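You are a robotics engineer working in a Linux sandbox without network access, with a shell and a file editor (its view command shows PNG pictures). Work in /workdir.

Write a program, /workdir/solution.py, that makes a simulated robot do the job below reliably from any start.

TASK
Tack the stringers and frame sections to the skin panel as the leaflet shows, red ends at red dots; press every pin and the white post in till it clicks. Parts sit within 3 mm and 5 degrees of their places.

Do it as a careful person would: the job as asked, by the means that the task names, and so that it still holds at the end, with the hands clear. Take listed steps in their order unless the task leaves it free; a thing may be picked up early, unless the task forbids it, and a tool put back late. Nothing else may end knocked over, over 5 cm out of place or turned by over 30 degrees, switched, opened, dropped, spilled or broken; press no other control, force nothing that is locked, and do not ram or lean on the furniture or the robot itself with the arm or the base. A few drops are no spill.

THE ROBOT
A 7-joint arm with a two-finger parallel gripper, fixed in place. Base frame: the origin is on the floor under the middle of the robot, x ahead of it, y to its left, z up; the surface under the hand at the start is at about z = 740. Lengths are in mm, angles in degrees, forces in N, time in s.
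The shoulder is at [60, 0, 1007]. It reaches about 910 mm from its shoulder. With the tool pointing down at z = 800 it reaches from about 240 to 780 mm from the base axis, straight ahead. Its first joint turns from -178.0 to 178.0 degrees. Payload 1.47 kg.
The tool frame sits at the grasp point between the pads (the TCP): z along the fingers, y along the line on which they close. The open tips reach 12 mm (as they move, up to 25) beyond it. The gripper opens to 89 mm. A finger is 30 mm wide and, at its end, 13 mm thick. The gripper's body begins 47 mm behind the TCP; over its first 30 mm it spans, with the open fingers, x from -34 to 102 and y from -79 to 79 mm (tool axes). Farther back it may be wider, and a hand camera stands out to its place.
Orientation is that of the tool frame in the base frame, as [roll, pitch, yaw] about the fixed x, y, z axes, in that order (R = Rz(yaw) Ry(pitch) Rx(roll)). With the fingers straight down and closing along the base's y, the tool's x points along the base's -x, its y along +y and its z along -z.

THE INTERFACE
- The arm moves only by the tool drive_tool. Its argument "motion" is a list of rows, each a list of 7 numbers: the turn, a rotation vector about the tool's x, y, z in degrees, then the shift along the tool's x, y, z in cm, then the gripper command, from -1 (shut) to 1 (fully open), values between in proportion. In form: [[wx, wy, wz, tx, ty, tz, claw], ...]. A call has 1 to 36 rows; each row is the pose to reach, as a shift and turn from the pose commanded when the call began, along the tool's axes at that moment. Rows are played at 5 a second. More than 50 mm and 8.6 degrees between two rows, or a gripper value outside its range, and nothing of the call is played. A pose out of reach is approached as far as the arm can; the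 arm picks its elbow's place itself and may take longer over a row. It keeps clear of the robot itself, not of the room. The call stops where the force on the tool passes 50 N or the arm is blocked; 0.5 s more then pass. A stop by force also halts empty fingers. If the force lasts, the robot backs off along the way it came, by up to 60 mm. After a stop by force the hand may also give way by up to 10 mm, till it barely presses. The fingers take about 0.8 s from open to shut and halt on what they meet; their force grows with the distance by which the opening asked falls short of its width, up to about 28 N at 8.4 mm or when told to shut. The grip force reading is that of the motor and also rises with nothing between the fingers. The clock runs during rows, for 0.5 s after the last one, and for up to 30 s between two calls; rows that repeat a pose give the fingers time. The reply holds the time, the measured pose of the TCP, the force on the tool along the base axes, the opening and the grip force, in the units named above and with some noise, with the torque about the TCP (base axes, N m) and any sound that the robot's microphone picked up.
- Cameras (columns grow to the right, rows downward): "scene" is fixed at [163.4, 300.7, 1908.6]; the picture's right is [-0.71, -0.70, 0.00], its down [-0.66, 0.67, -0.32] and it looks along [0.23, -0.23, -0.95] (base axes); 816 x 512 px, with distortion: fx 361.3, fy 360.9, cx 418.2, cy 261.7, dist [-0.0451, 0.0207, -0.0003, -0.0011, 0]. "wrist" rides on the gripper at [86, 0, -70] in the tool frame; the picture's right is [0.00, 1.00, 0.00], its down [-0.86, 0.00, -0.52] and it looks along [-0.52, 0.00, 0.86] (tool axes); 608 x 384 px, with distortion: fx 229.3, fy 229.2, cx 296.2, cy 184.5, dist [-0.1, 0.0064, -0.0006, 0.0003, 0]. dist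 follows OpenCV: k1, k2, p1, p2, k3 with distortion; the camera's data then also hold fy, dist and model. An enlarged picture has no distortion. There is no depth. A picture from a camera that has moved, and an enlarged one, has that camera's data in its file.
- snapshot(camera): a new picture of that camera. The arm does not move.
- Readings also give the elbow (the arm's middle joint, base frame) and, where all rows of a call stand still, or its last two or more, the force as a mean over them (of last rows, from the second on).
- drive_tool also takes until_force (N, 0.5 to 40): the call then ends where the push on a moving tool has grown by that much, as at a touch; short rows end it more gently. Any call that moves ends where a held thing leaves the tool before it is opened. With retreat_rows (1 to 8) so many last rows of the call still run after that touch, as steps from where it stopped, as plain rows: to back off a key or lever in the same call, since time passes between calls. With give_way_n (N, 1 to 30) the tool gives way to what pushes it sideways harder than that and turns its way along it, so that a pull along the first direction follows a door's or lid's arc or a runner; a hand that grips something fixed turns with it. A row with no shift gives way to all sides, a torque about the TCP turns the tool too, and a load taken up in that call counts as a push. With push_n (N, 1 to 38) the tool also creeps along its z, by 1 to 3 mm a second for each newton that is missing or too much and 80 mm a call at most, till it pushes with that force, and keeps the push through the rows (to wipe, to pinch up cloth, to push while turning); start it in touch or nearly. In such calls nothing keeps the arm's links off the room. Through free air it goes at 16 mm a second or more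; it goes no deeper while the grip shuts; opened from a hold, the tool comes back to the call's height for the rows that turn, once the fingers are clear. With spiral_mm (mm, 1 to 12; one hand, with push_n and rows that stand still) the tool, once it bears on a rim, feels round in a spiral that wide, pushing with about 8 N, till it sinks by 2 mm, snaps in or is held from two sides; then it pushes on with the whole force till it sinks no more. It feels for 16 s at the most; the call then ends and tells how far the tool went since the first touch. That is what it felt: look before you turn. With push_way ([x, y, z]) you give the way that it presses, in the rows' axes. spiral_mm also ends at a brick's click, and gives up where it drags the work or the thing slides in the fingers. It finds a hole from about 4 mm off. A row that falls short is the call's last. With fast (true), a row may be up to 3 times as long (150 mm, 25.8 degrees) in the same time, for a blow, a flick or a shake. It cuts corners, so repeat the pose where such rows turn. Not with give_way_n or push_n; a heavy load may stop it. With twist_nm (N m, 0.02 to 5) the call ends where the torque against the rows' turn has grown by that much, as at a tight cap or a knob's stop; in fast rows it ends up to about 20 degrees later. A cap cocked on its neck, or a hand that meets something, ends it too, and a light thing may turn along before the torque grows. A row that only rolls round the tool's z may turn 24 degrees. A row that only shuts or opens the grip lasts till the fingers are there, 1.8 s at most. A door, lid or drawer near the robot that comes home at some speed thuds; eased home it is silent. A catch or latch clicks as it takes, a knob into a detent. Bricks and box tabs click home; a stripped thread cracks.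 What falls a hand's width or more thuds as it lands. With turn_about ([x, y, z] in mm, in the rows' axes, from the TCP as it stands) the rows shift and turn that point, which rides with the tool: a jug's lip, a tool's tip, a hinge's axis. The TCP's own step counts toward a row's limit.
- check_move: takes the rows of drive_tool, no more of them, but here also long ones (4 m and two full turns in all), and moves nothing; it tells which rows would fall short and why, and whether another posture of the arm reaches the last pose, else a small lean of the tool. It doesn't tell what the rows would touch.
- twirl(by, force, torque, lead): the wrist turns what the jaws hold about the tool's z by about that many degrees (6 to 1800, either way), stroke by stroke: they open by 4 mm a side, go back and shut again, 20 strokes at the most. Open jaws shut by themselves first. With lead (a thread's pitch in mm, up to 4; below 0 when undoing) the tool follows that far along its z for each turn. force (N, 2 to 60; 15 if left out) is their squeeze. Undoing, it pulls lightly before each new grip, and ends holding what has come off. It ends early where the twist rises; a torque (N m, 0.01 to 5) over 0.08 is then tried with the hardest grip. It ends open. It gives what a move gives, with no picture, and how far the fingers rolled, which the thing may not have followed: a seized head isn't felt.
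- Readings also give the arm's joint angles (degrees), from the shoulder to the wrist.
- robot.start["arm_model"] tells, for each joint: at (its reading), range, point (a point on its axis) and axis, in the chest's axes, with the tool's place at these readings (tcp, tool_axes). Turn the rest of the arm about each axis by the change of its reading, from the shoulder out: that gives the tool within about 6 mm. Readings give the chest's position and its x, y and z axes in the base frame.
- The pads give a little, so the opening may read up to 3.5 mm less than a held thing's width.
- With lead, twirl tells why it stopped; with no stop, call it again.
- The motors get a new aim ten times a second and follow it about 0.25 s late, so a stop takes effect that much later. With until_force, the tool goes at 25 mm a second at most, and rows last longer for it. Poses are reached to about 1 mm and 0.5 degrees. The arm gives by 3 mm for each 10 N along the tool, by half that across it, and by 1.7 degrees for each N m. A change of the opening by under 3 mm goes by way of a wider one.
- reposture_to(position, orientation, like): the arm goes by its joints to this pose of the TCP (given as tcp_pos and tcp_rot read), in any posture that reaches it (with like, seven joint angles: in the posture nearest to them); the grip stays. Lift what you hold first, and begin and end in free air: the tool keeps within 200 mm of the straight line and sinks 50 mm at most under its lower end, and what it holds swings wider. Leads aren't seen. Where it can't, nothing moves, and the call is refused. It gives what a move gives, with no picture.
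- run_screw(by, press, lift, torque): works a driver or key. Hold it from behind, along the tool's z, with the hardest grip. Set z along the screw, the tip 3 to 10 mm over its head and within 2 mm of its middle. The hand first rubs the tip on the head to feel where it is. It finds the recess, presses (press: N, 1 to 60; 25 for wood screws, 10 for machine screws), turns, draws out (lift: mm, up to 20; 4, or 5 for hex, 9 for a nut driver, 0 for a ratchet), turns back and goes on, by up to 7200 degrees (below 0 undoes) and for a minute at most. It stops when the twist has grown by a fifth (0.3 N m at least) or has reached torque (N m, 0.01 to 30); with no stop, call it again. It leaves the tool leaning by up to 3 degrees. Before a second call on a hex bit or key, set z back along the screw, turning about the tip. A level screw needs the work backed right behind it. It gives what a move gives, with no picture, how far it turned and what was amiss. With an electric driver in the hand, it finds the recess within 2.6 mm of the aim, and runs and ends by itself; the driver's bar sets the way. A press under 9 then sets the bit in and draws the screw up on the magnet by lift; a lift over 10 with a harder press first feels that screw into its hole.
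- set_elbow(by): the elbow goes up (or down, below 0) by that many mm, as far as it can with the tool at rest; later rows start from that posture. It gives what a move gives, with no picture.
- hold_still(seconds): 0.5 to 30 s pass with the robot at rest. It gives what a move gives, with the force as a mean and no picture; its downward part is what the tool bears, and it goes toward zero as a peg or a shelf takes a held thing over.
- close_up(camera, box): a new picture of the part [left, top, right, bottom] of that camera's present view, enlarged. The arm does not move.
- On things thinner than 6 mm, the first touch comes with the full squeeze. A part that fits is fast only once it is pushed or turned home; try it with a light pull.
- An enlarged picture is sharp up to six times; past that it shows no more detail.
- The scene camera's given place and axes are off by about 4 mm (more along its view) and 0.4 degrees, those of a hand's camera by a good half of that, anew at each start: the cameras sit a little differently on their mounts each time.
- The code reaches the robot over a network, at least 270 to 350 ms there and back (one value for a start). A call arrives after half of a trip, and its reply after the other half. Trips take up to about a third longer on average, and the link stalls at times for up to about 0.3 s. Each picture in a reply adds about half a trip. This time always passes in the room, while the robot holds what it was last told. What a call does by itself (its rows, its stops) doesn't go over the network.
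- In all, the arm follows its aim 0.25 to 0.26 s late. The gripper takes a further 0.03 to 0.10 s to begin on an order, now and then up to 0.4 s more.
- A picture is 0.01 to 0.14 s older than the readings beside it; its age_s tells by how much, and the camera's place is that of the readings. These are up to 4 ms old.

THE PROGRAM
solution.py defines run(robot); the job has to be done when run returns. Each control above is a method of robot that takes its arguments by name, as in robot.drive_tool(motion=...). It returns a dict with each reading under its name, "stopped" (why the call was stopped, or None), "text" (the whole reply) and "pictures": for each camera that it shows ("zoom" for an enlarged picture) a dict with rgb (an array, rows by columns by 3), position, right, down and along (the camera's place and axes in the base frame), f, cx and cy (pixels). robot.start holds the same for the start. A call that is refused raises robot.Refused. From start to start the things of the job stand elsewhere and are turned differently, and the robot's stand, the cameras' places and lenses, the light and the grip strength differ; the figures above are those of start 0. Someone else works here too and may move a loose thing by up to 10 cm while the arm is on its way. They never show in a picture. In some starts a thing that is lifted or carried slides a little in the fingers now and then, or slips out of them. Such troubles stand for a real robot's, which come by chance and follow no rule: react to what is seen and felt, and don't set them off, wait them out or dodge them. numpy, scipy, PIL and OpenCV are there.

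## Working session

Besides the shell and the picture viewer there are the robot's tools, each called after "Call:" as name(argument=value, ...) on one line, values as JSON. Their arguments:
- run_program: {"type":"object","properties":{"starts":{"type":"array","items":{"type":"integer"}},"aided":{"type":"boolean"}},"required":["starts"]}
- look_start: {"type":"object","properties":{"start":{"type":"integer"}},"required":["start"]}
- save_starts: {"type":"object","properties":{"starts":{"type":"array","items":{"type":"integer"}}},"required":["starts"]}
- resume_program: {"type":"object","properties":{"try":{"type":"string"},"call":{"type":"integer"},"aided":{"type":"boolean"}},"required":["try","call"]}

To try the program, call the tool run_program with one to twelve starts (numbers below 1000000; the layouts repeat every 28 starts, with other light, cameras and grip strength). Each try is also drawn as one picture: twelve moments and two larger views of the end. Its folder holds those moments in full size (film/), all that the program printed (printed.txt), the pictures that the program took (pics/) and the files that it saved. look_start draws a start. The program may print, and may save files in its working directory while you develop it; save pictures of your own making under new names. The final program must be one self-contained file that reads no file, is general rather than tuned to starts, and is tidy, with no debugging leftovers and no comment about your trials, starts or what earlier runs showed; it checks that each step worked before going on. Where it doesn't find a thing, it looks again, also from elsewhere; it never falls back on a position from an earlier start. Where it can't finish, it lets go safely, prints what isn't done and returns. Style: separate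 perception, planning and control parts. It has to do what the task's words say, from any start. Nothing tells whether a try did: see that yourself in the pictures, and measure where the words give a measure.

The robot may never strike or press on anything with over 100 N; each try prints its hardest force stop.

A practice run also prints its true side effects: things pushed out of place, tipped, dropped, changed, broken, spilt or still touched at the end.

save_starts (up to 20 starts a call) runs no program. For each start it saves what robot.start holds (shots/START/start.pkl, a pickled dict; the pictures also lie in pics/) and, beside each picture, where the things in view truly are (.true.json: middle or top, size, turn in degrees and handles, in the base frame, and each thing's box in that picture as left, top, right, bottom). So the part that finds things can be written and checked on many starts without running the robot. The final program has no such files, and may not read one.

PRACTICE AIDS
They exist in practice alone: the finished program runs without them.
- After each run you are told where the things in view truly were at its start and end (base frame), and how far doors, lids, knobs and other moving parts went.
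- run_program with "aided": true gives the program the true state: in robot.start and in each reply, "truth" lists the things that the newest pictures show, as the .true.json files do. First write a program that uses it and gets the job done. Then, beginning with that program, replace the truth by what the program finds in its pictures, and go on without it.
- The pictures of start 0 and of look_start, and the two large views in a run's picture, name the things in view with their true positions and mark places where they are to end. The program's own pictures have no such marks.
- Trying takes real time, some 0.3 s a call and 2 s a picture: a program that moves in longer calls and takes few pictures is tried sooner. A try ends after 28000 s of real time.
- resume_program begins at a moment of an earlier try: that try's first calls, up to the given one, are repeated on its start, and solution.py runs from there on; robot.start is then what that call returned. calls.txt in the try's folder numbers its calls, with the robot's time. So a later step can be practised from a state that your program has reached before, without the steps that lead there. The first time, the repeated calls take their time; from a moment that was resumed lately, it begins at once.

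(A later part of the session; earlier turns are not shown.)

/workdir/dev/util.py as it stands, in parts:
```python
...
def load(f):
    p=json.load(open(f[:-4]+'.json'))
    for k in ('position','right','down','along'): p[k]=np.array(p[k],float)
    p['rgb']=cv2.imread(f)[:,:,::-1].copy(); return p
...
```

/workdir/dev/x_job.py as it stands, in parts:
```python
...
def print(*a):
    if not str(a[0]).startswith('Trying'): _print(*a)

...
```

```bash
cd /workdir && cat src/70_lookout.py src/75_hands.py src/80_job.py
```

```text
# ======================================================================================
# Control: carrying the camera about to find things
# ======================================================================================

SURVEY_TILES = [(-85, -490), (195, -490), (195, -230), (-85, -230), (-60, 0), (130, 0),
                (-85, 230), (195, 230), (195, 490), (-85, 490)]


class Missing(Trouble):
    """A thing is not where it was thought to be."""

    def __init__(self, thing, what="is not where it was seen"):
        super().__init__(f"a {thing.kind.name} {what}")
        self.thing = thing


class Lookout:
    """Takes the hand camera to where it sees what is asked for."""

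    def __init__(self, arm, bench):
        self.arm, self.bench = arm, bench
        self.camera = HandCamera(arm)

    def planner(self):
        return Planner(self.arm.kin, self.bench.obstacles())

    def face(self, target, distance, toward=UP, facings=None):
        """Bring the camera to a distance from a target, about in the direction `toward`."""
        planner = self.planner()
        for farther in (0, 50, 120):
            for pose, q in planner.viewpoints(self.camera.mount, target, distance + farther,
                                              self.arm.joints, toward, facings)[:4]:
                if self.arm.travel(planner, pose, q):
                    return
        raise Trouble("no place to look from")

    def around(self, target, radius):
        return self.camera.shoot(target + radius * heading(np.arange(8) * np.pi / 4))

    def in_hand(self, hold):
        """A picture of the pin between the fingers."""
        room = box((-36, 36), (-12, 12), (-12, 12))
        return self.camera.shoot(room.at(self.arm.pose @ hold.part).corners())

    def locate_panel(self):
        """Find the panel from above, then measure it and the camera's mounting together."""
        level = NOMINAL_BENCH_HEIGHT - BENCH_Z
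        patch = green_patch([View(p) for p in self.arm.robot.start["pictures"].values()], level)
        guesses = [] if patch is None else [patch.mean(0)]
        guesses += list(450 * heading(np.radians([0, 50, -50, 100, -100])) + level * UP)
        for guess in guesses:
            for _ in range(2):
                self.face(guess, 400)
                view = self.around(guess, 420)
                self.bench.panel = find_panel(view, level)
                if self.bench.panel and self._measure_panel():
                    return
                self.bench.panel = None
                patch = green_patch([view], level)
                if patch is None:
                    break
                guess = patch.mean(0)
        raise Trouble("the skin panel is not found")

    def _measure_panel(self):
        panel, views = self.bench.panel, []
        ahead = bearing(panel.axis)
        for x, y, toward, facing in ((0, 70, (0, 0, 1), 0), (0, 55, (0, 0.7, 1), 90),
                                     (0, 0, (0.6, 0, 1), 0), (0, -55, (0, -0.7, 1), -90),
                                     (0, -70, (0, 0, 1), 0)):
            target = panel([x, y, 0])
            self.face(target, 225, panel.R @ unit(toward),
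                      ahead + (facing + np.array([0, 25, -25])) * DEG)
            views.append(self.around(target, 105))
        try:
            panel, _, _ = calibrate(views, panel, 9)
            self.bench.panel, self.camera.correction, error = calibrate(views, panel, 7)
        except Trouble:
            return False
        return error < 0.5

    def survey(self, lean=(0.0, 0.0)):
        """Look over the whole bench, leaning a little as asked, and note every loose part."""
        panel, views = self.bench.panel, []
        for x, y in SURVEY_TILES:
            try:
                self.face(panel([x, y, BENCH_Z]), 370, panel.R @ unit([*lean, 1]),
                          bearing(panel.axis) + np.radians([0, 15, -15, 40, -40]))
            except Trouble:
                continue
            views.append(self.camera.shoot(panel(
                [(x + a, y + b, BENCH_Z) for a in (-140, 140) for b in (-190, 190)])))
        self.bench.things = [thing for thing in self.bench.things if thing.placed]
        studies = [Study(view, self.bench) for view in views]
        if self.bench.leaflet is LEAFLET_ZONE:
            self.bench.leaflet = find_leaflet(studies, panel)
        note_bars(studies, self.bench)
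        for view in views:
            note_pins(Study(view, self.bench), self.bench)

    def search(self, point):
        """Look widely round a point, and note what lies there now."""
        self.face(point, 380)
        view = self.around(point, 250)
        note_bars([Study(view, self.bench, self.bench.loose())], self.bench)
        note_pins(Study(self.around(point, 150), self.bench), self.bench)

    def inspect_bar(self, bar):
        """Measure a bar on its holes, seen from the side of its flange."""
        self.face(bar.pose.p, 260, unit(UP - 0.35 * bar.pose.R[:, 1]),
                  bearing(bar.pose.axis) + np.radians([90, -90, 60, -60, 120, -120]))
        study = Study(self.camera.shoot(bar.corners), self.bench, [bar])
        pose, holes = fit_bar([study], bar.kind, bar.pose)
        if holes < 3:
            raise Missing(bar)
        bar.pose = pose

    def inspect_pin(self, pin):
        """Measure a pin from both sides, and note its neighbours. Returns it as seen now."""
        across, studies = pose_along(pin.pose.p, pin.pose.axis).R[:, 1], []
        across *= np.sign(across @ (self.arm.pose.p - pin.pose.p)) or 1
        for side in (0.5, -0.5):
            self.face(pin.pose.p, 200, unit(UP + side * across))
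            studies.append(Study(self.around(pin.pose.p, 75), self.bench))
            note_pins(studies[-1], self.bench)
            seen = self.bench.nearest(pin.kind, pin.pose.p, 30)
            if seen is None:
                raise Missing(pin)
            pin = seen
        pin.pose, pin.score = pin_from_two_sides(studies, self.bench, pin)
        if pin.score < 0.5:
            raise Missing(pin)
        return pin

    def confirm(self, thing):
        """From the hover above a thing, check that it is still there and refine its pose."""
        if isinstance(thing.kind, BarKind):
            study = Study(self.around(thing.pose.p, 60), self.bench, [thing])
            nominal, seen = bar_holes([study], thing.kind, thing.pose, 3).transpose(1, 0, 2)
            if not len(seen) or abs(seen - nominal).max() > 1.8:
                raise Missing(thing)
            thing.pose = thing.pose.nudged([(seen - nominal)[:, 0].mean(), 0, 0, 0, 0, 0])
        else:
            study = Study(self.around(thing.pose.p, 45), self.bench)
            pose, score = pin_nearby(study, self.bench, thing)
            if score < 0.45 or np.linalg.norm(pose.p - thing.pose.p) > 3:
                raise Missing(thing)
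            thing.pose = pose
# ======================================================================================
# Control: taking up, carrying, setting and pressing
# ======================================================================================

FEELING_PATTERN = [(0, 0), (2.3, 0), (-2.3, 0), (0, 2), (0, -2), (4.6, 0), (-4.6, 0)]


class Worker:
    """Handles one thing at a time, and checks each step by sight, touch or sound."""

    def __init__(self, arm, bench, lookout):
        self.arm, self.bench, self.lookout = arm, bench, lookout
        self.held = self.hold = self.origin = self.as_gripped = None

    def planner(self, thing):
        return GraspPlanner(self.arm.kin, self.bench, thing)

    def hover(self, visit):
        """Go to the hover above a visit, with whatever is held."""
        load = None
        if self.held is not None:
            load = self.hold.part(np.vstack([solid.surface() for solid in self.held.kind.solids]))
        planner = Planner(self.arm.kin, self.bench.obstacles([self.held]), load)
        if not self.arm.travel(planner, visit.pose.raised(HOVER), visit.posture):
            raise Trouble("no free way to the next place")
        self.arm.settle()
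        self.check_grip()

    def check_grip(self):
        if self.held is not None and self.arm.gap < self.hold.width - 4.5:
            thing, self.held, self.hold = self.held, None, None
            thing.pose = Pose([*self.arm.pose.p[:2], self.bench.top], thing.pose.R)
            raise Missing(thing, "has left the fingers")

    def approach(self, pose):
        """Go down to a pose in what should be free air."""
        stopped = self.arm.slide(pose, 15, until_force=10)
        self.check_grip()
        if not stopped:
            self.arm.trim()

    def lower(self, pose, force, step=3.0):
        """Go gently down to a pose, or till something resists. Returns the height left."""
        for _ in range(4):
            before = self.arm.pose.p[2]
            stopped = self.arm.slide(pose, step, until_force=force)
            self.check_grip()
            if not stopped or before - self.arm.pose.p[2] < 1.0:
                break
        return self.arm.pose.p[2] - pose.p[2]

    def rise(self, by=HOVER):
        self.arm.slide(self.arm.aim.raised(by), 15)

    def take(self, thing, hold, visit):
        """Take a thing up in a planned hold."""
        self.arm.grip(visit.opening)
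        self.hover(visit)
        self.lookout.confirm(thing)
        pose = hold.tool(thing.pose)
        self.approach(pose.raised(17))
        gripped = self.lower(pose, 4, 4) < 1.5
        if gripped:
            self.arm.grip(0)
            gripped = -4 < self.arm.gap - hold.width < 1.5
        if not gripped:
            self.bench.failed_grips.append(pose)
            self.arm.grip(visit.opening)
            self.rise()
            raise Missing(thing, "was not gripped")
        self.held, self.hold, self.origin = thing, hold, thing.pose
        if isinstance(thing.kind, PinKind):
            self.as_gripped = self.lookout.in_hand(hold)
        self.rise()
        self.check_grip()

    def release(self, pose, opening):
        """Open the fingers, note that the held thing has this pose, and lift the hand clear."""
        self.arm.grip(opening)
        self.held.pose = pose
        self.held = self.hold = None
        self.rise()

    def seat_bar(self, place):
        """Lower the held bar on its dowels."""
        bar = self.held
        visit = self.planner(bar).placing(self.hold, place, self.arm.joints)
        if visit is None:
            raise Trouble(f"the {bar.kind.name} cannot be brought to its place in this hold")
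        self.hover(visit)
        self.approach(visit.pose.raised(17))
        left = self.lower(visit.pose.raised(-3), 10) - 3
        note('bar', left)
        if left > 2:
            self.arm.slide(self.arm.aim, rest=3, push_n=12, spiral_mm=4)
            left = self.arm.pose.p[2] - visit.pose.p[2]
            note('spiral', left)
        if left > 2:
            raise Trouble(f"the {bar.kind.name} does not go over its dowels")
        self.release(place, visit.opening)
        bar.placed = True

    def check_hold(self, in_hole=False):
        """Check that the held pin still sits as it was gripped; a hole hides its point."""
        slide, swing, head, point = movement_in_hand(
            self.as_gripped, self.lookout.in_hand(self.hold), self.held.kind, self.hold.part)
        note('m', slide, swing / DEG, int(100 * head), int(100 * point))
        if in_hole:
            steady = head > 0.2 and abs(slide) < 4.5
        else:
            steady = min(head, point) > 0.22 and abs(slide) < 2.5 and abs(swing) < 7 * DEG
        if not steady:
            raise Trouble(f"the {self.held.kind.name} has moved in the fingers")

    def set_pin(self, place, visit):
        """Put the held pin into its hole and press it home."""
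        pin = self.held
        self.hover(visit)
        self.arm.heard = ""
        ahead = unit(visit.pose.axis * [1, 1, 0])
        for along, across in FEELING_PATTERN:
            self.check_hold()
            pose = visit.pose.shifted(along * ahead + across * np.cross(UP, ahead))
            self.approach(pose.raised(pin.kind.shank + 5 - visit.shortfall))
            left = visit.shortfall + self.lower(pose, 6, 2)
            note('in', left, visit.shortfall)
            if left < 8:
                self.check_hold(in_hole=True)
                self.release(place.raised(max(left, 0)), visit.opening)
                return self.press(pin, place)
            self.arm.slide(pose.raised(HOVER), 15)
        raise Trouble(f"the {pin.kind.name} does not find its hole")

    def press(self, pin, place):
        """Press on the head of a pin that stands in its hole, till it clicks."""
        visit = self.planner(pin).pressing(place, self.arm.joints)
        if visit is None:
            raise Missing(pin, "cannot be pressed")
        self.arm.grip(0)
        self.hover(visit)
        self.approach(visit.pose.raised(12))
        for force in (18, 26, 34):
            self.arm.slide(visit.pose.raised(-14), 2, until_force=force)
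            self.arm.settle()
            left = self.arm.pose.p[2] - visit.pose.p[2]
            note('press', left, self.arm.heard)
            if "snap" in self.arm.heard or left < 1:
                break
        self.arm.slide(visit.pose.raised(HOVER), 15)
        if not ("snap" in self.arm.heard and abs(left) < 3 or abs(left) < 1):
            raise Missing(pin, "did not click")
        pin.pose, pin.placed = place, True

    def lay_down(self):
        """Lay the held thing down: a bar where it was, a pin where it is easy to take up."""
        thing, planner = self.held, self.planner(self.held)
        if isinstance(thing.kind, BarKind):
            pose, visit = self.origin, planner.placing(self.hold, self.origin, self.arm.joints)
        else:
            pose, visit = planner.laying(self.hold, self.arm.joints)
        if visit is None:
            raise Trouble("no free spot on the bench")
        self.hover(visit)
        self.approach(visit.pose.raised(14))
        self.lower(visit.pose, 3)
        self.release(pose, visit.opening)

    def back_off(self):
        """Lift the hand if it is low among the things on the bench."""
        missing = self.bench.top + 110 - self.arm.pose.p[2]
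        if missing > 0:
            self.rise(missing)

    def put_away(self):
        """Empty the hand after a step that did not work."""
        self.back_off()
        self.check_grip()
        if self.held is not None:
            self.lay_down()

    def let_go(self):
        """Set down whatever is held, straight below if there is no better spot."""
        try:
            self.put_away()
        except Trouble:
            if self.held is not None:
                below = self.arm.aim.raised(self.bench.top + 20 - self.arm.aim.p[2])
                self.arm.slide(below, 15, until_force=4)
                self.release(self.arm.pose @ self.hold.part, self.hold.width + RELEASE_PLAY)
# ======================================================================================
# The job
# ======================================================================================

ORDER = (STRINGER, GOLD, FRAME, BLACK, POST)


class Job:
    """The leaflet's steps in their order, each tried again until it has worked."""

    def __init__(self, robot):
        self.arm, self.bench = Arm(robot), Bench()
        self.lookout = Lookout(self.arm, self.bench)
        self.worker = Worker(self.arm, self.bench, self.lookout)

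    def work(self):
        self.lookout.locate_panel()
        self.lookout.survey()
        for kind in ORDER:
            for place in kind.places:
                self.fill(kind, self.bench.panel @ place)

    def finish(self):
        """Leave the hand empty and well clear of the work."""
        self.worker.let_go()
        self.worker.rise(max(0.0, self.bench.top + 220 - self.arm.pose.p[2]))

    def undone(self):
        counts = {kind: len(kind.places) - len(self.bench.of(kind, placed=True)) for kind in ORDER}
        return [f"{count} x {kind.name}" for kind, count in counts.items() if count]

    def fill(self, kind, place):
        """Bring a part of this kind to a place, looking the bench over anew when none is left.

        A spot where things went wrong is tried again only after the next look round.
        """
        step = self.place_bar if isinstance(kind, BarKind) else self.place_pin
        for round_ in range(4):
            if round_:
                self.lookout.survey(0.35 * heading(np.float64(2.1 * round_))[:2])
            for _ in range(8):
                things = [thing for thing in self.bench.of(kind, placed=False)
                          if self.bench.misses_at(thing) < 2 + round_]
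                if things and self.attempt(step, things, place):
                    return
        raise Trouble(f"a {kind.name} could not be set")

    def attempt(self, step, *arguments):
        """Do a step, and tidy up after it if it fails. Returns whether it worked."""
        try:
            step(*arguments)
            return True
        except Trouble as trouble:
            print("Trying again:", trouble)
            note('TROUBLE', str(trouble))
            self.recover(trouble)
            return False

    def recover(self, trouble):
        for _ in range(3):
            try:
                self.worker.put_away()
                if isinstance(trouble, Missing):
                    self.bench.forget(trouble.thing)
                    self.bench.misses.append(trouble.thing.pose.p)
                    self.lookout.search(trouble.thing.pose.p)
                return
            except Trouble as further:
                note('FURTHER', str(further))
                trouble = further
        if self.worker.held is not None:
            raise trouble

    def place_bar(self, bars, place):
        bar = min(bars, key=lambda bar: np.linalg.norm(bar.pose.p - place.p))
        self.lookout.inspect_bar(bar)
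        planner = self.worker.planner(bar)

        def placing_cost(hold):
            visit = planner.placing(hold, place)
            return visit.cost if visit else np.inf
        hold, visit = planner.best_taking(bar_holds(bar.kind), self.arm.joints, placing_cost)
        if hold is None:
            raise Missing(bar, "cannot be gripped where it lies")
        self.worker.take(bar, hold, visit)
        self.worker.seat_bar(place)

    def place_pin(self, pins, place):
        kind = pins[0].kind
        direct, carrying = setting_holds(kind), carrying_holds(kind)
        setting = functools.lru_cache(None)(
            lambda hold: self.worker.planner(None).setting(hold, place))

        def setting_cost(hold):
            return setting(hold).cost if setting(hold) else np.inf

        def plan(pin):
            """(rank, hold, visit): rank 0 to set the pin at once, 1 to lay it elsewhere first."""
            planner = self.worker.planner(pin)
            hold, visit = planner.best_taking(direct, self.arm.joints, setting_cost)
            if hold is not None and visit.cost < 4:
                return 0, hold, visit
            hold, visit = planner.best_taking(carrying, self.arm.joints)
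            return (1 if hold else 9), hold, visit

        def promise(pin):
            rank, hold, visit = plan(pin)
            in_the_way = self.bench.level_under(pin.pose.p) > self.bench.top
            return (rank + 0.6 * self.bench.misses_at(pin) - 2 * in_the_way
                    + (0.1 * (hold.cost + visit.cost) if hold else 0))
        pin = min(pins, key=promise)
        for _ in range(3):
            pin = self.lookout.inspect_pin(pin)
            rank, hold, visit = plan(pin)
            note('\n' + kind.name[:5], *self.bench.panel.local(pin.pose.p).round().astype(int), int(100 * pin.score), 'DS'[rank] if hold else 'X', hold and hold.cost, visit and visit.cost, visit and visit.opening)
            if hold is None:
                raise Missing(pin, "cannot be gripped where it lies")
            self.worker.take(pin, hold, visit)
            if rank == 0:
                visit = self.worker.planner(pin).setting(hold, place, self.arm.joints)
                return self.worker.set_pin(place, visit)
            self.worker.lay_down()
        raise Trouble(f"a {kind.name} does not stay where it is laid")




def run(robot):
    job = Job(robot)
    try:
        job.work()
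    except (Trouble, robot.Refused) as trouble:
        print("Stopped:", trouble)
    finally:
        job.finish()
    print("Not done: " + ", ".join(job.undone()) if job.undone() else "All parts are set.")
```

```bash
cd /workdir && cat dev/x_log.py dev/x_job.py dev/util.py dev/calls.py dev/hand.py dev/notes.sh dev/ed.py dev/x_tip.py dev/x_e1.py dev/x_e2.py
```

```text
import json, time
class Logged:
    """dev wrapper: logs calls, refusals and picture metadata"""
    def __init__(s, robot):
        s.r = robot; s.log = {'pics': [], 'refused': [], 'calls': []}; s.tag = ''; s.last = robot.start; s.truth = {}; s.n = 0
    def __getattr__(s, k):
        a = getattr(s.r, k)
        if k in ('start', 'Refused'): return a
        def call(**kw):
            s.n += 1
            try:
                r = a(**kw)
            except s.r.Refused as e:
                s.log['refused'].append(dict(n=s.n, k=k, kw=kw, q=s.last['joint angles'], why=str(e)))
                raise
            if k == 'check_move': return r
            if 'tcp_pos' in r: s.last = r
            s.log['calls'].append(dict(n=s.n, k=k, tag=s.tag, kw={x: (y if x != 'motion' else [len(y), y[-1]]) for x, y in kw.items()}, **{x: r.get(x) for x in ('time', 'tcp_pos', 'tcp_rot', 'contact_force', 'mean force', 'ft_torque', 'finger_gap', 'finger_force', 'joint angles', 'stopped', 'heard')}))
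            if k in ('close_up', 'snapshot'):
                s.log['pics'].append(dict(n=s.n, tag=s.tag, truth=r.get('truth'), pos=s.last['tcp_pos'], rot=s.last['tcp_rot'], gap=s.last['finger_gap']))
            return r
        return call
    def save(s): json.dump(s.log, open('log.json', 'w'))

import traceback
def guarded(f):
    def run(robot):
        robot = Logged(robot); t0 = time.time(); c0 = time.process_time()
        try: f(robot)
        except Exception as e:
            open('error.txt', 'w').write(traceback.format_exc()); print('EXC', repr(e), traceback.extract_tb(e.__traceback__)[-1].lineno)
        robot.save()
        print('wall', round(time.time() - t0), 'cpu', round(time.process_time() - c0), 'refused', len(robot.log['refused']))
    return run
NOTES = []
ROBOT = []
JOB = []
def note(*a):
    NOTES.append(' '.join(f'{x:.1f}' if isinstance(x, (float, np.floating)) else str(x) for x in a) + f' @{ROBOT[0].n};')

_in_hand = Lookout.in_hand
def in_hand(s, hold):
    r = s.arm.robot; r.tag = 'hand'; v = _in_hand(s, hold); r.tag = ''
    w = JOB[0].worker; r.log['pics'][-1].update(hold=[hold.part.p.tolist(), hold.part.R.tolist()], kind=w.held.kind.name)
    return v
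Lookout.in_hand = in_hand
_init = Job.__init__
def init(s, robot):
    _init(s, robot); JOB[:] = [s]
Job.__init__ = init
_survey = Lookout.survey
def survey(s, *a):
    s.arm.robot.tag = 'survey'; _survey(s, *a); s.arm.robot.tag = ''
    note('\nsurvey', *[f'{k.name[0]}{len(s.bench.of(k, False))}' for k in ORDER])
Lookout.survey = survey
_recover = Job.recover
def recover(s, trouble):
    r = s.arm.robot
    if 'truth' in r.start:
        r.tag = 'truth'; r.snapshot(camera='scene'); r.tag = ''
    _recover(s, trouble)
Job.recover = recover
_run = run
_print = print
def print(*a):
    if not str(a[0]).startswith('Trying'): _print(*a)

@guarded
def run(robot):
    np.set_printoptions(precision=1, suppress=True); ROBOT[:] = [robot]
    try: _run(robot)
    finally:
        job = JOB[0]
        open('notes.txt', 'w').write(' '.join(NOTES) + '\n')
        _print('troubles', sum('TROUBLE' in n for n in NOTES))
        P = job.bench.panel; C = job.lookout.camera.correction
        robot.log['mount'] = job.lookout.camera.mount.p.tolist(); robot.log['panel'] = [P.p.tolist(), P.R.tolist()]; robot.log['corr'] = [C.p.tolist(), C.R.tolist()]
import json,cv2,numpy as np,glob,pickle
def load(f):
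    p=json.load(open(f[:-4]+'.json'))
    for k in ('position','right','down','along'): p[k]=np.array(p[k],float)
    p['rgb']=cv2.imread(f)[:,:,::-1].copy(); return p
def pics(run):
    d=sorted(glob.glob('/workdir/runs/'+run+'*'))[-1]
    return {f.split('/')[-1][:-4]:load(f) for f in sorted(glob.glob(d+'/pics/*.png'))}
from scipy.spatial.transform import Rotation as Rot
def cam(p,x=None):
    R=np.array([p['right'],p['down'],p['along']]).T; U,_,V=np.linalg.svd(R); R=U@V
    if x is None: return p['position'],R
    return p['position']+R@x[:3],R@Rot.from_rotvec(x[3:6]).as_matrix()
def proj(p,X,x=None):
    c,R=cam(p,x); w=(np.asarray(X,float)-c)@R; a=w[...,0]/w[...,2]; b=w[...,1]/w[...,2]
    k=p.get('dist',[0,0]); r2=a*a+b*b; d=1+k[0]*r2+k[1]*r2*r2
    return np.stack([p['cx']-.25+p['f']*a*d,p['cy']-.25+p['f']*b*d],-1)
def plane(p,o,ea,eb,ra,rb,s,x=None,grid=10):
    A,B=np.meshgrid(np.arange(ra[0],ra[1],1/s),np.arange(rb[0],rb[1],1/s))
    X=np.array(o)+A[...,None]*np.array(ea)+B[...,None]*np.array(eb); uv=proj(p,X,x).astype(np.float32)
    im=cv2.remap(p['rgb'],uv[...,0],uv[...,1],cv2.INTER_CUBIC)[:,:,::-1].copy()
    if grid:
        for a in range(int(np.ceil(ra[0]/grid))*grid,int(ra[1]),grid):
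            u=int(round((a-ra[0])*s)); im[::4,min(u,im.shape[1]-1)]=(255,0,0); cv2.putText(im,str(a),(u+1,10),0,.33,(255,0,255),1)
        for b in range(int(np.ceil(rb[0]/grid))*grid,int(rb[1]),grid):
            v=int(round((b-rb[0])*s)); im[min(v,im.shape[0]-1),::4]=(255,0,0); cv2.putText(im,str(b),(1,v-1),0,.33,(255,0,255),1)
    return im
def stack(ims,h=False):
    if h: H=max(i.shape[0] for i in ims); return np.hstack([cv2.copyMakeBorder(i,0,H-i.shape[0],0,4,0) for i in ims])
    W=max(i.shape[1] for i in ims); return np.vstack([cv2.copyMakeBorder(i,0,4,0,W-i.shape[1],0) for i in ims])
def true_panel(s):
    from lib import Pose,rot_z
    T=json.load(open(f'/workdir/shots/{s}/pics/000_scene.true.json'))['things']+json.load(open(f'/workdir/shots/{s}/pics/000_wrist.true.json'))['things']
    fr=[t for t in T if t['name']=='frame section']
    a=np.radians(round((fr[0]['yaw']+90)/45)*45); R=rot_z(a)
    c=max((np.array(t['centre']) for t in fr),key=lambda c:c@R[:,1])
    return Pose(np.r_[(c+R@[-35.3,236,0])[:2],762.4],R)
def views(run):
    """list of (tag, View) of a logged run, panel, log"""
    from lib import Pose,View
    d=sorted(glob.glob('/workdir/runs/'+run+'*'))[-1]; L=json.load(open(d+'/log.json'))
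    C=Pose(*L['corr']) if 'corr' in L else None; out=[]
    fs=sorted(glob.glob(d+'/pics/*zoom.png'),key=lambda f:int(f.split('/')[-1].split('_')[0]))
    for f,m in zip(fs,[p for p in L['pics'] if p['tag']!='truth']):
        T=Pose(m['pos'],Rot.from_euler('xyz',m['rot'],degrees=True).as_matrix()); v=View(dict(load(f),position=T(L.get('mount',[85.66,0,-70.25]))),C,T,m['gap']); v.tag=m['tag']; v.file=f; v.n=m['n']; v.meta=m; out.append(v)
    return out,(Pose(*L['panel']) if 'panel' in L else None),L
def true_pin(t):
    from lib import pose_along,heading,DEG,GOLD,BLACK,POST,UP
    k=GOLD if 'gold' in t['name'] else BLACK if 'black' in t['name'] else POST
    tl=t['tilt']*DEG
    return k,pose_along(np.array(t['centre'])+[0,0,.2],heading(np.float64((t['yaw']+90)*DEG))*np.sin(tl)-UP*np.cos(tl))
import sys,json,glob,numpy as np
d=sorted(glob.glob('/workdir/runs/'+sys.argv[1]+'*'))[-1]; L=json.load(open(d+'/log.json'))
for r in sys.argv[2:]:
    a,b=map(int,r.split('-'))
    for c in L['calls']:
        if a<=c['n']<=b:
            kw=c['kw']; k=c['k'][:4]
            if k in('clos','snap'): print(c['n'],k,c['tag']); continue
            e=' '.join(f'{x[:5]}={y}' for x,y in kw.items() if x in('until_force','push_n','spiral_mm'))
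            print(c['n'],k,e,'t',round(c['time']),c['tcp_pos'],[round(x) for x in c['tcp_rot']],'F',c['mean force'] or c['contact_force'],'g',c['finger_gap'],(c['stopped'] or '')[:70],c['heard'] or '')
import sys; sys.path.insert(0,'dev')
from lib import *; from util import *
ims=[]
for run in sys.argv[1].split(','):
  V,P,L=views(run+'*'); N=[int(x) for x in sys.argv[2:]]
  for v,m in zip(V,L['pics'] if 0 else [p for p in L['pics'] if p['tag']!='truth']): pass
  fs={int(f.split('/')[-1].split('_')[0]):f for f in glob.glob(glob.glob('/workdir/runs/'+run+'*')[0]+'/pics/*zoom.png')}
  zs=[p for p in L['pics'] if p['tag']!='truth']
  for f,m in zip([fs[k] for k in sorted(fs)],zs):
    if (m['n'] in N) if N else m['tag']=='hand':
        im=cv2.imread(f); cv2.putText(im,str(m['n']),(5,25),0,.9,(255,0,255),2); ims.append(cv2.resize(im,None,fx=.62,fy=.62,interpolation=cv2.INTER_AREA))
cv2.imwrite('pics/a.png',stack([stack(ims[i:i+4],True) for i in range(0,len(ims),4)]))
#!/bin/bash
# notes.sh RUN : compact notes (call numbers only at troubles)
python3 - "$@" <<'P'
import sys,re,glob
for run in sys.argv[1:]:
    s=open(glob.glob('/workdir/runs/'+run+'*')[0]+'/notes.txt').read()
    s=re.sub(r'(TROUBLE|FURTHER)([^@]*)@(\d+);',lambda m:m[1][0]+'!'+m[2].replace(' a ',' ').replace('is not where it was seen','gone').replace('cannot be gripped where it lies','ungrippable')+'#'+m[3]+';',s)
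    s=re.sub(r' @\d+;',';',s); print('==',run,s)
P
def sub(f,*pairs):
    f='/workdir/src/'+f if '/' not in f else f
    s=open(f).read()
    for a,b in zip(pairs[::2],pairs[1::2]):
        assert s.count(a)==1,(s.count(a),a)
        s=s.replace(a,b)
    open(f,'w').write(s)
def cut(f,a,b,new):
    f='/workdir/src/'+f; s=open(f).read(); i=s.index(a); j=s.index(b,i+1) if b else len(s)
    open(f,'w').write(s[:i]+new+s[j:])
def note(*a): pass
np.set_printoptions(precision=1, suppress=True)
SEC = {'A': (-8.5, 0), 'B': (12, 0), 'C': (18.7, 19), 'D': (18.7, 22), 'E': (9, 22), 'F': (-8.5, 2)}
def rot_x(a): return turn([a, 0, 0])
class X:
    def __init__(s, robot): s.robot = robot; s.arm = Arm(robot); s.arm.opening = 0 if s.arm.reading['finger_force'] > 15 else s.arm.gap
    def truth(s, tag=None, name='stringer'):
        T = [t for t in s.robot.snapshot(camera='wrist')['truth'] if t['name'] == name]
        t = min(T, key=lambda t: np.linalg.norm(t['centre'] - s.arm.pose.p))
        if tag: print(tag, s.arm.gap, s.arm.force, t['centre'], t['yaw'], t['tilt'])
        return t
    def bar(s, tag=None):
        t = s.truth(tag); roll = -73 if abs(t['tilt'] - 73) < 12 else 131 if t['tilt'] > 110 else 0
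        R = rot_z(t['yaw'] * DEG) @ rot_x(roll * DEG); p = np.array(t['centre']) - R @ [0, 5.1, 11]
        pose = Pose(p, R); low = min(pose([0, *v])[2] for v in SEC.values())
        return pose.raised(740 - low)
def run(robot):
    x = X(robot); arm = x.arm; tip = finger_reach(0); rng = np.random.default_rng(3)
    R0 = attitude(0); spot = np.array([470, 215, 0.])
    def go(p, step=25, f=12, **k):
        r = arm.slide(p, step, until_force=f, **k)
        if r: print('stop', arm.pose.p, arm.force)
    def axes(bar): return attitude(bearing(bar.axis))
    def drop(angle):
        arm.slide(Pose(spot + [0, 0, 860], R0), 30); arm.slide(Pose(spot + [0, 0, 860], rot_x(angle * DEG) @ R0), 30)
        go(Pose(spot + [0, 0, 812], arm.aim.R)); arm.grip(70); arm.slide(arm.aim.raised(60), 15); arm.slide(Pose(spot + [0, 0, 860], R0), 30)
    def to_bc():
        arm.slide(Pose(spot + [0, 0, 860], R0), 30); arm.slide(Pose(spot + [0, 0, 860], rot_x(-42 * DEG) @ R0), 30)
        go(Pose(spot + [0, 0, 775], arm.aim.R)); arm.slide(arm.aim.raised(6), 5); arm.grip(30); arm.slide(arm.aim.shifted([0, 40, 22]), 10); arm.slide(arm.aim.raised(50), 20); arm.slide(Pose(spot + [0, 0, 860], R0), 30)
    to_bc(); made = 0
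    for i in range(8):
        bar = x.bar('now'); roll = np.arctan2(bar.R[2, 1], bar.R[2, 2]) / DEG; R = axes(bar); side = np.cross(UP, unit(bar.axis))
        if abs(roll) < 5:
            g = Pose(bar([0, 14, 30]), R); arm.grip(30); arm.slide(g.raised(50), 30); go(g); arm.grip(0); arm.slide(g.raised(50), 20); to_bc()
        elif roll < 0 and made < 2 and i > 0:
            made += 1
            Rg = np.column_stack([bar.R[:, 0], bar.R[:, 2], bar.R[:, 1]]); Rg[:, 1] = np.cross(Rg[:, 2], Rg[:, 0])
            g = Pose(bar([0, 4 - finger_reach(2), 1]), Rg); arm.grip(16); arm.slide(g.raised(50), 30); go(g.shifted(-Rg[:, 2] * 20)); go(g); arm.grip(0); arm.slide(g.raised(60), 20); x.truth('pinched')
            arm.slide(Pose(spot + [0, -20, 860], rot_x(-58 * DEG) @ R0), 30); go(Pose(spot + [0, -20, 792], arm.aim.R)); x.truth('over'); arm.grip(30); arm.slide(arm.aim.shifted([0, 45, 15]), 15); arm.slide(arm.aim.raised(50), 20); arm.slide(Pose(spot + [0, 0, 860], R0), 30)
        elif roll < 0:
            P, Q = bar([0, *SEC['B']]), bar([0, *SEC['A']])
            def at(theta): return Pose(P + turn(bar.axis * theta * DEG) @ (Q - P) - side * 7 + tip * UP, R)
            arm.grip(0); arm.slide(at(0).raised(25), 30)
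            for th in (0, 20, 40, 58): go(at(th), 4); i or x.truth(f'{th} {arm.pose.p - at(th).p}')
            arm.slide(arm.aim.raised(60), 20)
        else:
            P, Q = bar([0, *SEC['E']]), bar([0, *SEC['C']]); gap = 50
            def at(theta, gap): return Pose(P + turn(bar.axis * theta * DEG) @ (Q - P) + side * (gap / 2 + 4) * np.sign((P - Q) @ side) + finger_reach(gap) * UP, R)
            arm.grip(gap); arm.slide(at(0, gap).raised(30), 30)
            for th in (0, 25, 49): go(at(th, gap), 4)
            go(arm.aim.raised(-1), 2); x.truth('pressed')
            for g in (42, 34, 26): arm.slide(at(49, g).raised(-1), 3, opening=g, rest=1)
            arm.grip(0); x.truth('gripped'); arm.slide(arm.aim.raised(50), 20); x.truth('lifted')
            s = np.sign((P - Q) @ side); Rt = rot_x(45 * DEG * s) @ R0
            arm.slide(Pose(spot + [0, 0, 840], R0), 30); arm.slide(Pose(spot + [0, 0, 840], Rt), 30); go(Pose(spot + [0, 0, 760], Rt), 15, 4); x.truth('down')
            y = Rt[:, 1] * np.sign(Rt[2, 1]); a = arm.aim.raised(1.5)
            arm.slide(a.shifted(y * 6), 3); arm.grip(33); x.truth('opened')
            go(arm.aim.shifted([0, -s * 22, 14]), 5); x.truth('away'); arm.slide(arm.aim.raised(60), 20); arm.slide(Pose(spot + [0, 0, 860], R0), 30)
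def run(robot):
    x = X(robot); arm = x.arm; tip = finger_reach(0)
    R0 = attitude(0); spot = np.array([470, 215, 0.])
    def go(p, step=25, f=12, **k):
        r = arm.slide(p, step, until_force=f, **k)
        if r: print('stop', arm.pose.p, arm.force)
    arm.slide(Pose(spot + [0, 0, 860], R0), 30); arm.slide(Pose(spot + [0, 0, 860], rot_x(-42 * DEG) @ R0), 30)
    go(Pose(spot + [0, 0, 781], arm.aim.R)); x.truth('down')
    for g in (14, 20, 30): arm.grip(g); x.truth(g)
    for i in range(4): arm.slide(arm.aim.shifted([0, 10, 5]), 10); x.truth(i)
    arm.slide(arm.aim.raised(50), 20); x.truth('up')
```

```bash
cd /workdir && dev/notes.sh 021_start1 | cut -c1-900 | head -20; python3 dev/calls.py 021_start1 345-372
```

```text
== 021_start1 
survey s2 g5 f2 b6 w1; bar 4.4; spiral 2.3; T! the stringer does not go over its dowels #68; bar 0.7; bar 0.8; 
gold  90 482 -16 82 D 0.0 0.8 26; m 0.0 -1.0 53 91; in 5.3 3.5; m 0.0 -1.7 49 27; press 0.3 snap; 
gold  270 343 -16 84 D 0.0 2.6 26; m 0.1 -1.4 50 95; in 4.9 3.5; m -0.2 0.0 49 34; press 0.5 snap; 
gold  -26 479 -16 83 D 0.0 2.8 26; m -0.2 -1.7 50 90; in 5.1 3.5; m -0.4 0.0 46 39; press 0.3 snap; 
gold  -174 195 -16 83 S 0.0 0.3 26; T! gold pin has left the fingers #253; 
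gold  -47 280 -16 80 D 0.0 1.6 26; m 0.0 -1.4 50 85; in 4.6 3.5; m -0.1 -0.3 47 33; press 0.2 snap; 
gold  126 413 -16 89 S 0.2 1.0 22; 
gold  -22 259 -16 83 D 0.3 1.1 26; m 0.2 -2.2 44 81; in 5.2 3.5; m 0.2 -0.9 44 29; press 4.3 ; press 4.2 ; press 2.9 ; T! gold pin did not click #364; 
gold  -90 412 -16 84 S 2.0 0.7 62; 
gold  -40 281 -16 80 D 0.3 1.2 26; m 0.1 -1.7 47 93; in 47.8 3.5; m -1.2 2.6 40 86; in 10.1 3.5; m -3.3 6.1 15 72; T! the gold pin has moved in the fingers #431; 
gold  -22 261 -16 82 D 0.3 1.2 26; m 0.2 -1.3 44 91; in 48.6 3.5; m -0.5 0.4 40 92; in 47.6 3.5; m -1.1 2.2 35 83; in 32.6 3.5; m -2.4 5.2 20 75; T! the gold pin has moved in the fingers #478; 
gold  -22 260 -16 82 D 0.3 1.1 26; m 0.0 -2.2 45 86; in 49.0 3.5; m -0.6 1.7 38 85; in 33.2 3.5; m -1.8 3.9 28 71; in 14.2 3.5; m -4.0 -4.3 16 29; T! the gold pin has moved in the fingers #529; 
gold  -14 260 -16 81 D 0.3 1.2 26; m 0.2 -2.2 49 84; in 49.3 3.5; m -0.9 2.2 44 82; in 34.4 3.5; m -1.6 4.3 30 73; in 16.7 3.5; m -3.5 -6.5 22 57; T! the gold pin has moved in the fingers #577; 
gold  -15 260 -16 81 D 0.3 1.1 26; m 0.1 -2.2 46 88; in 48.0 3.5; m -1.3 2.2 39 88; in 32.8 3.5; m -2.2 2.6 30 75; in 13.7 3.5; m -4.4 -2.6 18 30; T! the gold pin has moved in the fingers #626; 
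gold  -16 261 -16 82 D 0.3 1.2 26; m 0.1 -1.7 46 88; in 49.1 3.5; m -0.7 1.3 42 85; in 32.9 3.5; m -2.4 5.2 26 70; in 14.4 3.5; m -4.1 -3.9 18 46; T! the gold pin has moved in the fingers #676; 
gold  -15 260 -16 81 D 0.3 1.1 26; m 0.3 -1.3 45 84; in 48.3 3.5; m -0.8 2.2 41 86; in 32.4 3.5; m -1.9 3.5 22 72; in 14.2 3.5; m -3.9 -4.8 16 53; T! the gold pin has moved in the fingers #726; 
survey s0 g1 f2 b5 w1; T! gold pin gone #770; 
gold  -15 261 -16 82 D 0.3 1.1 26; m 0.3 -2.6 47 88; in 48.8 3.5; m -0.7 1.3 38 85; in 47.9 3.5; m -1.3 3.5 31 76; in 18.4 3.5; m -2.7 0.4 21 70; T! the gold pin has moved in the fingers #816; 
gold  -16 260 -16 80 D 0.3 0.9 26; m 0.2 -1.7 43 92; in 48.1 3.5; m -0.3 1.7 42 90; in 33.2 3.5; m -1.4 4.3 30 80; in 16.8 3.5; m -1.7 0.9 17 64; T! the gold pin has moved in the fingers #866; 
345 clos hand
346 driv until=10 t 619 [407.8, 44.4, 821.1] [180, 37, 150] F [-1.1, -0.6, -0.5] g 13.8  
347 driv  t 621 [407.8, 44.4, 821.4] [180, 37, 150] F [-0.18, 0.14, -0.24] g 13.8  
348 driv until=6 t 623 [408.8, 43.5, 807.6] [180, 37, 150] F [-0.9, -0.9, 3.3] g 13.8  
349 hold  t 624 [408.8, 43.5, 807.6] [180, 37, 150] F [-0.5, -0.45, 4.16] g 13.8  
350 clos hand
351 driv  t 627 [408.8, 43.5, 807.6] [180, 37, 150] F [0.11, 0.02, 0.05] g 21.7  
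352 driv  t 629 [407.8, 45.1, 860.9] [180, 37, 150] F [0.8, -0.7, 0.5] g 21.7  
353 driv  t 630 [407.8, 44.1, 860.7] [180, 37, 150] F [-0.18, -0.02, 0.17] g 0.2  
354 repo  t 633 [426.9, 33.9, 879.5] [180, 0, 90] F [0.4, 0.1, -0.1] g 0.2  
355 hold  t 634 [426.7, 33.6, 879.4] [180, 0, 90] F [-0.04, -0.05, 0.18] g 0.2  
356 driv until=10 t 637 [425.9, 33.5, 837.0] [180, 0, 90] F [0.3, 0.0, -0.7] g 0.2  
357 driv  t 638 [425.9, 33.7, 837.1] [180, 0, 90] F [0.24, 0.07, 0.45] g 0.2  
358 driv until=18 t 641 [430.0, 33.6, 828.5] [179, 0, 90] F [-2.4, 0.2, 1.9] g 0.2 stopped in row 11: the force on the tool changed by as much as was ask 
359 hold  t 642 [430.1, 33.6, 828.5] [179, 0, 90] F [-1.99, 0.12, 1.64] g 0.2  
360 driv until=26 t 645 [430.5, 34.8, 828.5] [180, 0, 90] F [-2.2, -0.5, 2.5] g 0.2 stopped in row 10: the force on the tool changed by as much as was ask 
361 hold  t 646 [430.7, 34.9, 828.4] [-180, 0, 90] F [-1.58, -0.6, 2.27] g 0.2  
362 driv until=34 t 650 [432.0, 34.3, 827.1] [-180, 0, 90] F [-0.2, -0.1, 1.2] g 0.2 stopped in row 10: the force on the tool changed by as much as was ask 
363 hold  t 651 [430.6, 33.4, 827.1] [180, 0, 90] F [0.25, -0.02, -0.23] g 0.2  
364 driv  t 652 [424.4, 32.9, 880.1] [180, 0, 90] F [-0.4, -0.5, 0.0] g 0.2  
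365 snap truth
366 repo  t 655 [425.7, -32.1, 1070.2] [180, -14, 90] F [0.0, 0.6, 0.0] g 0.2  
367 hold  t 656 [425.9, -31.9, 1070.0] [180, -14, 90] F [-0.01, 0.28, -0.18] g 0.2  
368 clos 
369 hold  t 659 [425.9, -32.0, 1070.1] [180, -14, 90] F [-0.29, -0.49, -0.38] g 0.2  
370 clos 
371 repo  t 662 [420.2, 345.5, 818.4] [165, -37, 127] F [-0.4, 0.3, -0.5] g 0.2  
372 hold  t 663 [420.0, 345.6, 818.4] [165, -37, 127] F [0.06, 0.02, 0.02] g 0.2  
```

```bash
cd /workdir && dev/notes.sh 021_start0 | cut -c1-400; ls runs/021_start1* | head; ls runs/021_start1*/film | head -20
```

```text
== 021_start0 
survey s2 g6 f2 b6 w1; bar -0.0; bar 0.2; 
gold  -49 483 -16 85 D 0.0 0.6 26; m 0.1 -1.1 49 90; in 4.9 3.5; m 0.1 -1.1 49 28; press 0.2 snap; 
gold  -164 336 -16 78 D 0.0 1.1 26; m 0.0 -1.1 52 77; in 5.0 3.5; m 0.1 -0.7 50 18; press 0.3 snap; 
gold  -179 423 -16 84 D 0.2 0.7 26; m 0.2 -0.6 40 98; in 5.4 3.5; m 0.2 -0.3 41 36; press 0.0 snap; 
gold  -138 448 -16 84 D 0.0 1.9 26; m 0.0 -1.1 55 70; in 7.2 6.0; m 0.1 -1.8 52 40; press 0.0 snap; 
gold  132 451 -16 83 S 0.0 0.2 26; 
gold  60 278 -16 83 D 0.3 1.1 26; m 0.2 -1.8 48 85; in 7.3 6.0; m 0.0 -0.9 48 49; press 0.2 snap; 
gold  -88 418 -16 80 S 0.9 2.2 19; 
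gold  -81 479 -16 86 D 0.3 1.1 26; m 0.1 -1.3 44 78; in 5.2 3.5; m 0.1 -0.9 39 28; press 0.4 snap; bar -0.0; bar -0.2; 
black -32 -520 -16 75 D 0.0 0.7 26; m 0.1 -0.7 41 69; in 6.0 3.5; m 0.0 -1.1 45 27; press -0.4 snap; 
black -161 -191 -16 73 S 0.0 0.3 26; 
black -20 -258 -16 79 D 0.3 1.1 26; m 0.1 -1.8 42 88; in 5.5 3.5; m 0.3 -1.8 38 28; press -0.2 snap; 
black 225 -251 -16 82 S 0.0 0.8 26; 
black -20 -254 -16 79 D 0.3 1.1 26; m -0.1 -1.3 46 92; in 5.3 3.5; m 0.2 -1.3 40 41; press -0.2 snap; 
black 226 -457 -16 79 S 0.4 0.9 26; 
black -21 -262 -16 78 D 0.3 0.9 26; m 0.4 -2.2 44 72; in 5.1 3.5; m 0.4 -2.2 36 22; press -0.3 snap; 
black -65 -422 -16 65 S 0.9 0.8 22; 
black -40 -279 -16 78 D 0.0 1.4 26; m 0.3 -1.4 44 84; in 5.5 3.5; m 0.4 -1.4 40 35; press -0.5 snap; 
black 252 -392 -16 76 S 1.8 0.5 62; 
black -20 -260 -16 76 D 0.3 1.0 26; m 0.0 -1.8 45 93; in 5.0 3.5; m 0.0 -1.8 43 35; press -0.4 snap; 
white 194 -192 -12 81 S 0.0 0.1 30; 
white -21 -257 -13 76 D 0.3 0.5 30; m -4.1 24.9 76 68; T! the white post has moved in the fingers #803; 
white 61 259 -13 81 D 0.3 1.6 30; m 0.2 0.0 100 72; in 4.3 3.5; m 0.3 25.5 91 21; press -1.8 snap;

calls.txt
film
film.png
log.json
notes.txt
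pics
printed.txt
solution.py
00_0s.png
01_107s.png
02_285s.png
03_726s.png
04_1017s.png
05_1351s.png
06_1709s.png
07_2030s.png
08_2388s.png
09_2782s.png
10_3110s.png
11_3386s.png
```

```bash
cd /workdir && python3 - <<'P'
import json,glob,numpy as np
for run in ('021_start1','021_start0','021_start2','021_start6','021_start7'):
    L=json.load(open(glob.glob('runs/'+run+'*')[0]+'/log.json')); C=L['calls']
    for i,c in enumerate(C):
        if c['kw'].get('until_force')==18:
            a=np.array(C[i-1]['tcp_pos']); 
            print(run[-1],c['n'],a,[round(x) for x in c['tcp_rot']],(np.array(c['tcp_pos'])-a).round(1),c['contact_force'],(c['stopped'] or '')[11:17],c['heard'])
L=json.load(open(glob.glob('runs/021_start1*')[0]+'/log.json'))
for p in L['pics']:
    if p['n']==365:
        for t in p['truth']:
            if 'gold' in t['name'] or 'str' in t['name']: print(t['name'],t['centre'],t.get('yaw'),t.get('tilt'))
print(L['panel'])
P
python3 dev/hand.py 021_start1 345 350 370
```

```text
1 154 [525.9 152.8 835.2] [180, 0, 90] [  1.   -0.4 -10.9] [-0.1, -1.0, 1.3] row 13 snap
1 190 [526.4  32.3 835.6] [180, 0, 90] [  1.4   1.3 -11. ] [0.1, 0.4, -0.1] row 13 snap
1 229 [525.9 -88.  835.2] [-180, 0, -90] [  1.4   0.6 -10.6] [0.4, 0.7, 0.6] row 13 snap
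1 294 [426.2 153.3 836.4] [-180, 0, 90] [  1.    0.3 -12. ] [0.0, -0.3, 0.5] row 12 snap
1 358 [425.9  33.7 837.1] [179, 0, 90] [ 4.1 -0.1 -8.6] [-2.4, 0.2, 1.9] row 11 None
0 121 [490.4  47.6 835.8] [180, 0, 90] [  1.7   0.1 -11.3] [-0.2, 0.1, -0.6] row 12 snap
0 164 [490.4 -72.9 836.9] [180, 0, -90] [  0.8   0.3 -12.6] [-0.2, -0.7, 0.6] row 13 snap
0 206 [ 490.8 -192.9  836.5] [180, 0, -90] [  0.5   0.  -12.1] [-0.5, -0.3, 0.9] row 14 snap
0 243 [391.5  47.5 836.3] [180, 0, 90] [  1.7  -0.5 -12.1] [-0.3, -0.1, -0.4] row 13 snap
0 301 [390.8 -72.6 836.3] [180, 0, -90] [  0.6  -0.1 -11.8] [0.0, 0.0, 0.2] row 12 snap
0 367 [ 391.6 -192.3  836.3] [-180, 0, -90] [ -0.3  -0.7 -11.7] [0.1, -0.4, 0.7] row 12 snap
0 442 [529.1  -7.4 836.4] [-180, 0, 0] [  0.8  -0.5 -11.9] [-1.0, 0.4, 0.6] row 14 snap
0 501 [440.4  -7.1 837.1] [180, 0, 0] [  1.1  -0.6 -12.5] [-0.3, -1.0, 0.5] row 12 snap
0 563 [352.9  -7.5 836.6] [180, 0, 0] [  0.5  -0.1 -12.1] [-0.2, 0.4, 0.4] row 12 snap
0 627 [ 528.7 -137.8  836.7] [180, 0, 0] [  0.5   0.1 -12.2] [0.9, -0.1, -0.1] row 13 snap
0 689 [ 441.6 -137.9  837.5] [180, 0, 0] [  0.    0.5 -13.2] [-0.1, 0.4, 1.6] row 13 snap
0 751 [ 352.7 -137.9  836.8] [-180, 0, 0] [  0.6   0.5 -12.3] [-0.7, -1.0, 0.2] row 13 snap
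0 848 [440.4  57.7 829. ] [180, 0, 0] [  0.9  -0.1 -14.5] [0.2, 1.1, 0.3] row 13 snap
2 125 [632.2  47.3 836.4] [-180, 0, 90] [  0.2   0.1 -12.1] [0.6, 0.2, 0.2] row 14 snap
2 163 [631.7 -72.9 836.2] [-180, 0, -90] [  1.9   0.6 -11.7] [0.2, -0.2, 0.1] row 14 snap
2 239 [ 631.8 -192.1  837.3] [-180, 0, -90] [  0.4  -1.2 -12.9] [-0.3, 0.5, 0.9] row 14 snap
2 279 [532.4  48.4 836.5] [180, 0, 90] [  0.6  -1.3 -12. ] [0.2, -0.4, 1.0] row 13 snap
2 344 [530.9 -73.3 837. ] [180, 0, -90] [  1.9   0.6 -12.6] [-0.6, 0.3, 1.2] row 13 snap
2 515 [ 531.4 -192.4  836.9] [180, 0, -90] [  1.2  -0.7 -12.5] [0.6, 0.5, -0.1] row 14 snap
2 620 [668.7  -8.6 837.1] [180, 0, 0] [  1.9   0.7 -12.6] [-0.6, -0.2, 2.1] row 14 snap
2 688 [582.   -7.8 837.7] [-180, 0, 0] [  0.3  -0.4 -13.1] [-0.3, 0.0, 0.8] row 14 snap
2 755 [492.9  -7.4 837.4] [180, 0, 0] [  1.4   0.2 -13.2] [-0.7, 0.2, 0.7] row 12 snap
6 122 [363.5 431.1 835.8] [180, 0, 135] [  0.3  -0.1 -11.4] [-0.9, -0.1, 0.0] row 13 snap
6 183 [447.9 345.9 836.4] [-180, 0, -45] [  0.3   0.3 -11.9] [0.5, -0.7, 0.8] row 13 snap
6 246 [532.6 261.4 835.7] [180, 0, -45] [  0.9  -0.3 -11.3] [0.1, -0.1, 1.1] row 13 snap
6 306 [292.5 359.8 836.3] [180, 0, 135] [  0.3   0.8 -12. ] [-0.3, -0.9, 0.7] row 12 snap
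6 367 [377.7 274.4 836.1] [180, 0, -45] [  0.5   1.3 -11.7] [-1.4, -0.3, 2.1] row 12 snap
7 126 [526.6 152.2 836.1] [180, 0, 90] [  1.4   1.2 -11.4] [-0.5, -0.4, 0.9] row 13 snap
7 164 [526.6  33.5 837.4] [-180, 0, 90] [  0.8  -1.8 -13.1] [0.0, -0.1, 0.3] row 13 snap
7 205 [526.6 -87.4 835.2] [180, 0, -90] [  1.    0.1 -10.5] [0.0, 0.0, 0.1] row 13 snap
7 242 [427.1 152.  837. ] [180, 0, 90] [  0.4   0.9 -12.8] [-0.8, 0.3, 0.6] row 13 snap
7 304 [425.9  33.1 837.5] [-180, 0, 90] [  1.   -0.2 -13.2] [-0.7, 1.0, 2.1] row 12 snap
stringer [531.0, 33.0, 773.0] -90.0 0
stringer [431.0, 33.0, 773.0] -90.0 0
gold tack pin [426.0, 33.0, 778.0] 45.0 0
gold tack pin [426.0, 153.0, 775.0] 55.0 1
gold tack pin [526.0, -87.0, 775.0] 115.0 1
gold tack pin [526.0, 153.0, 775.0] 72.0 0
gold tack pin [386.0, 445.0, 746.0] 94.0 88
gold tack pin [526.0, 33.0, 775.0] 68.0 1
[[476.3376187401058, 33.3890418610956, 761.8389492269883], [[0.9999999908768621, 0.0001350787766233329, 0.0], [-0.0001350787766233329, 0.9999999908768621, 0.0], [0.0, 0.0, 1.0]]]
```

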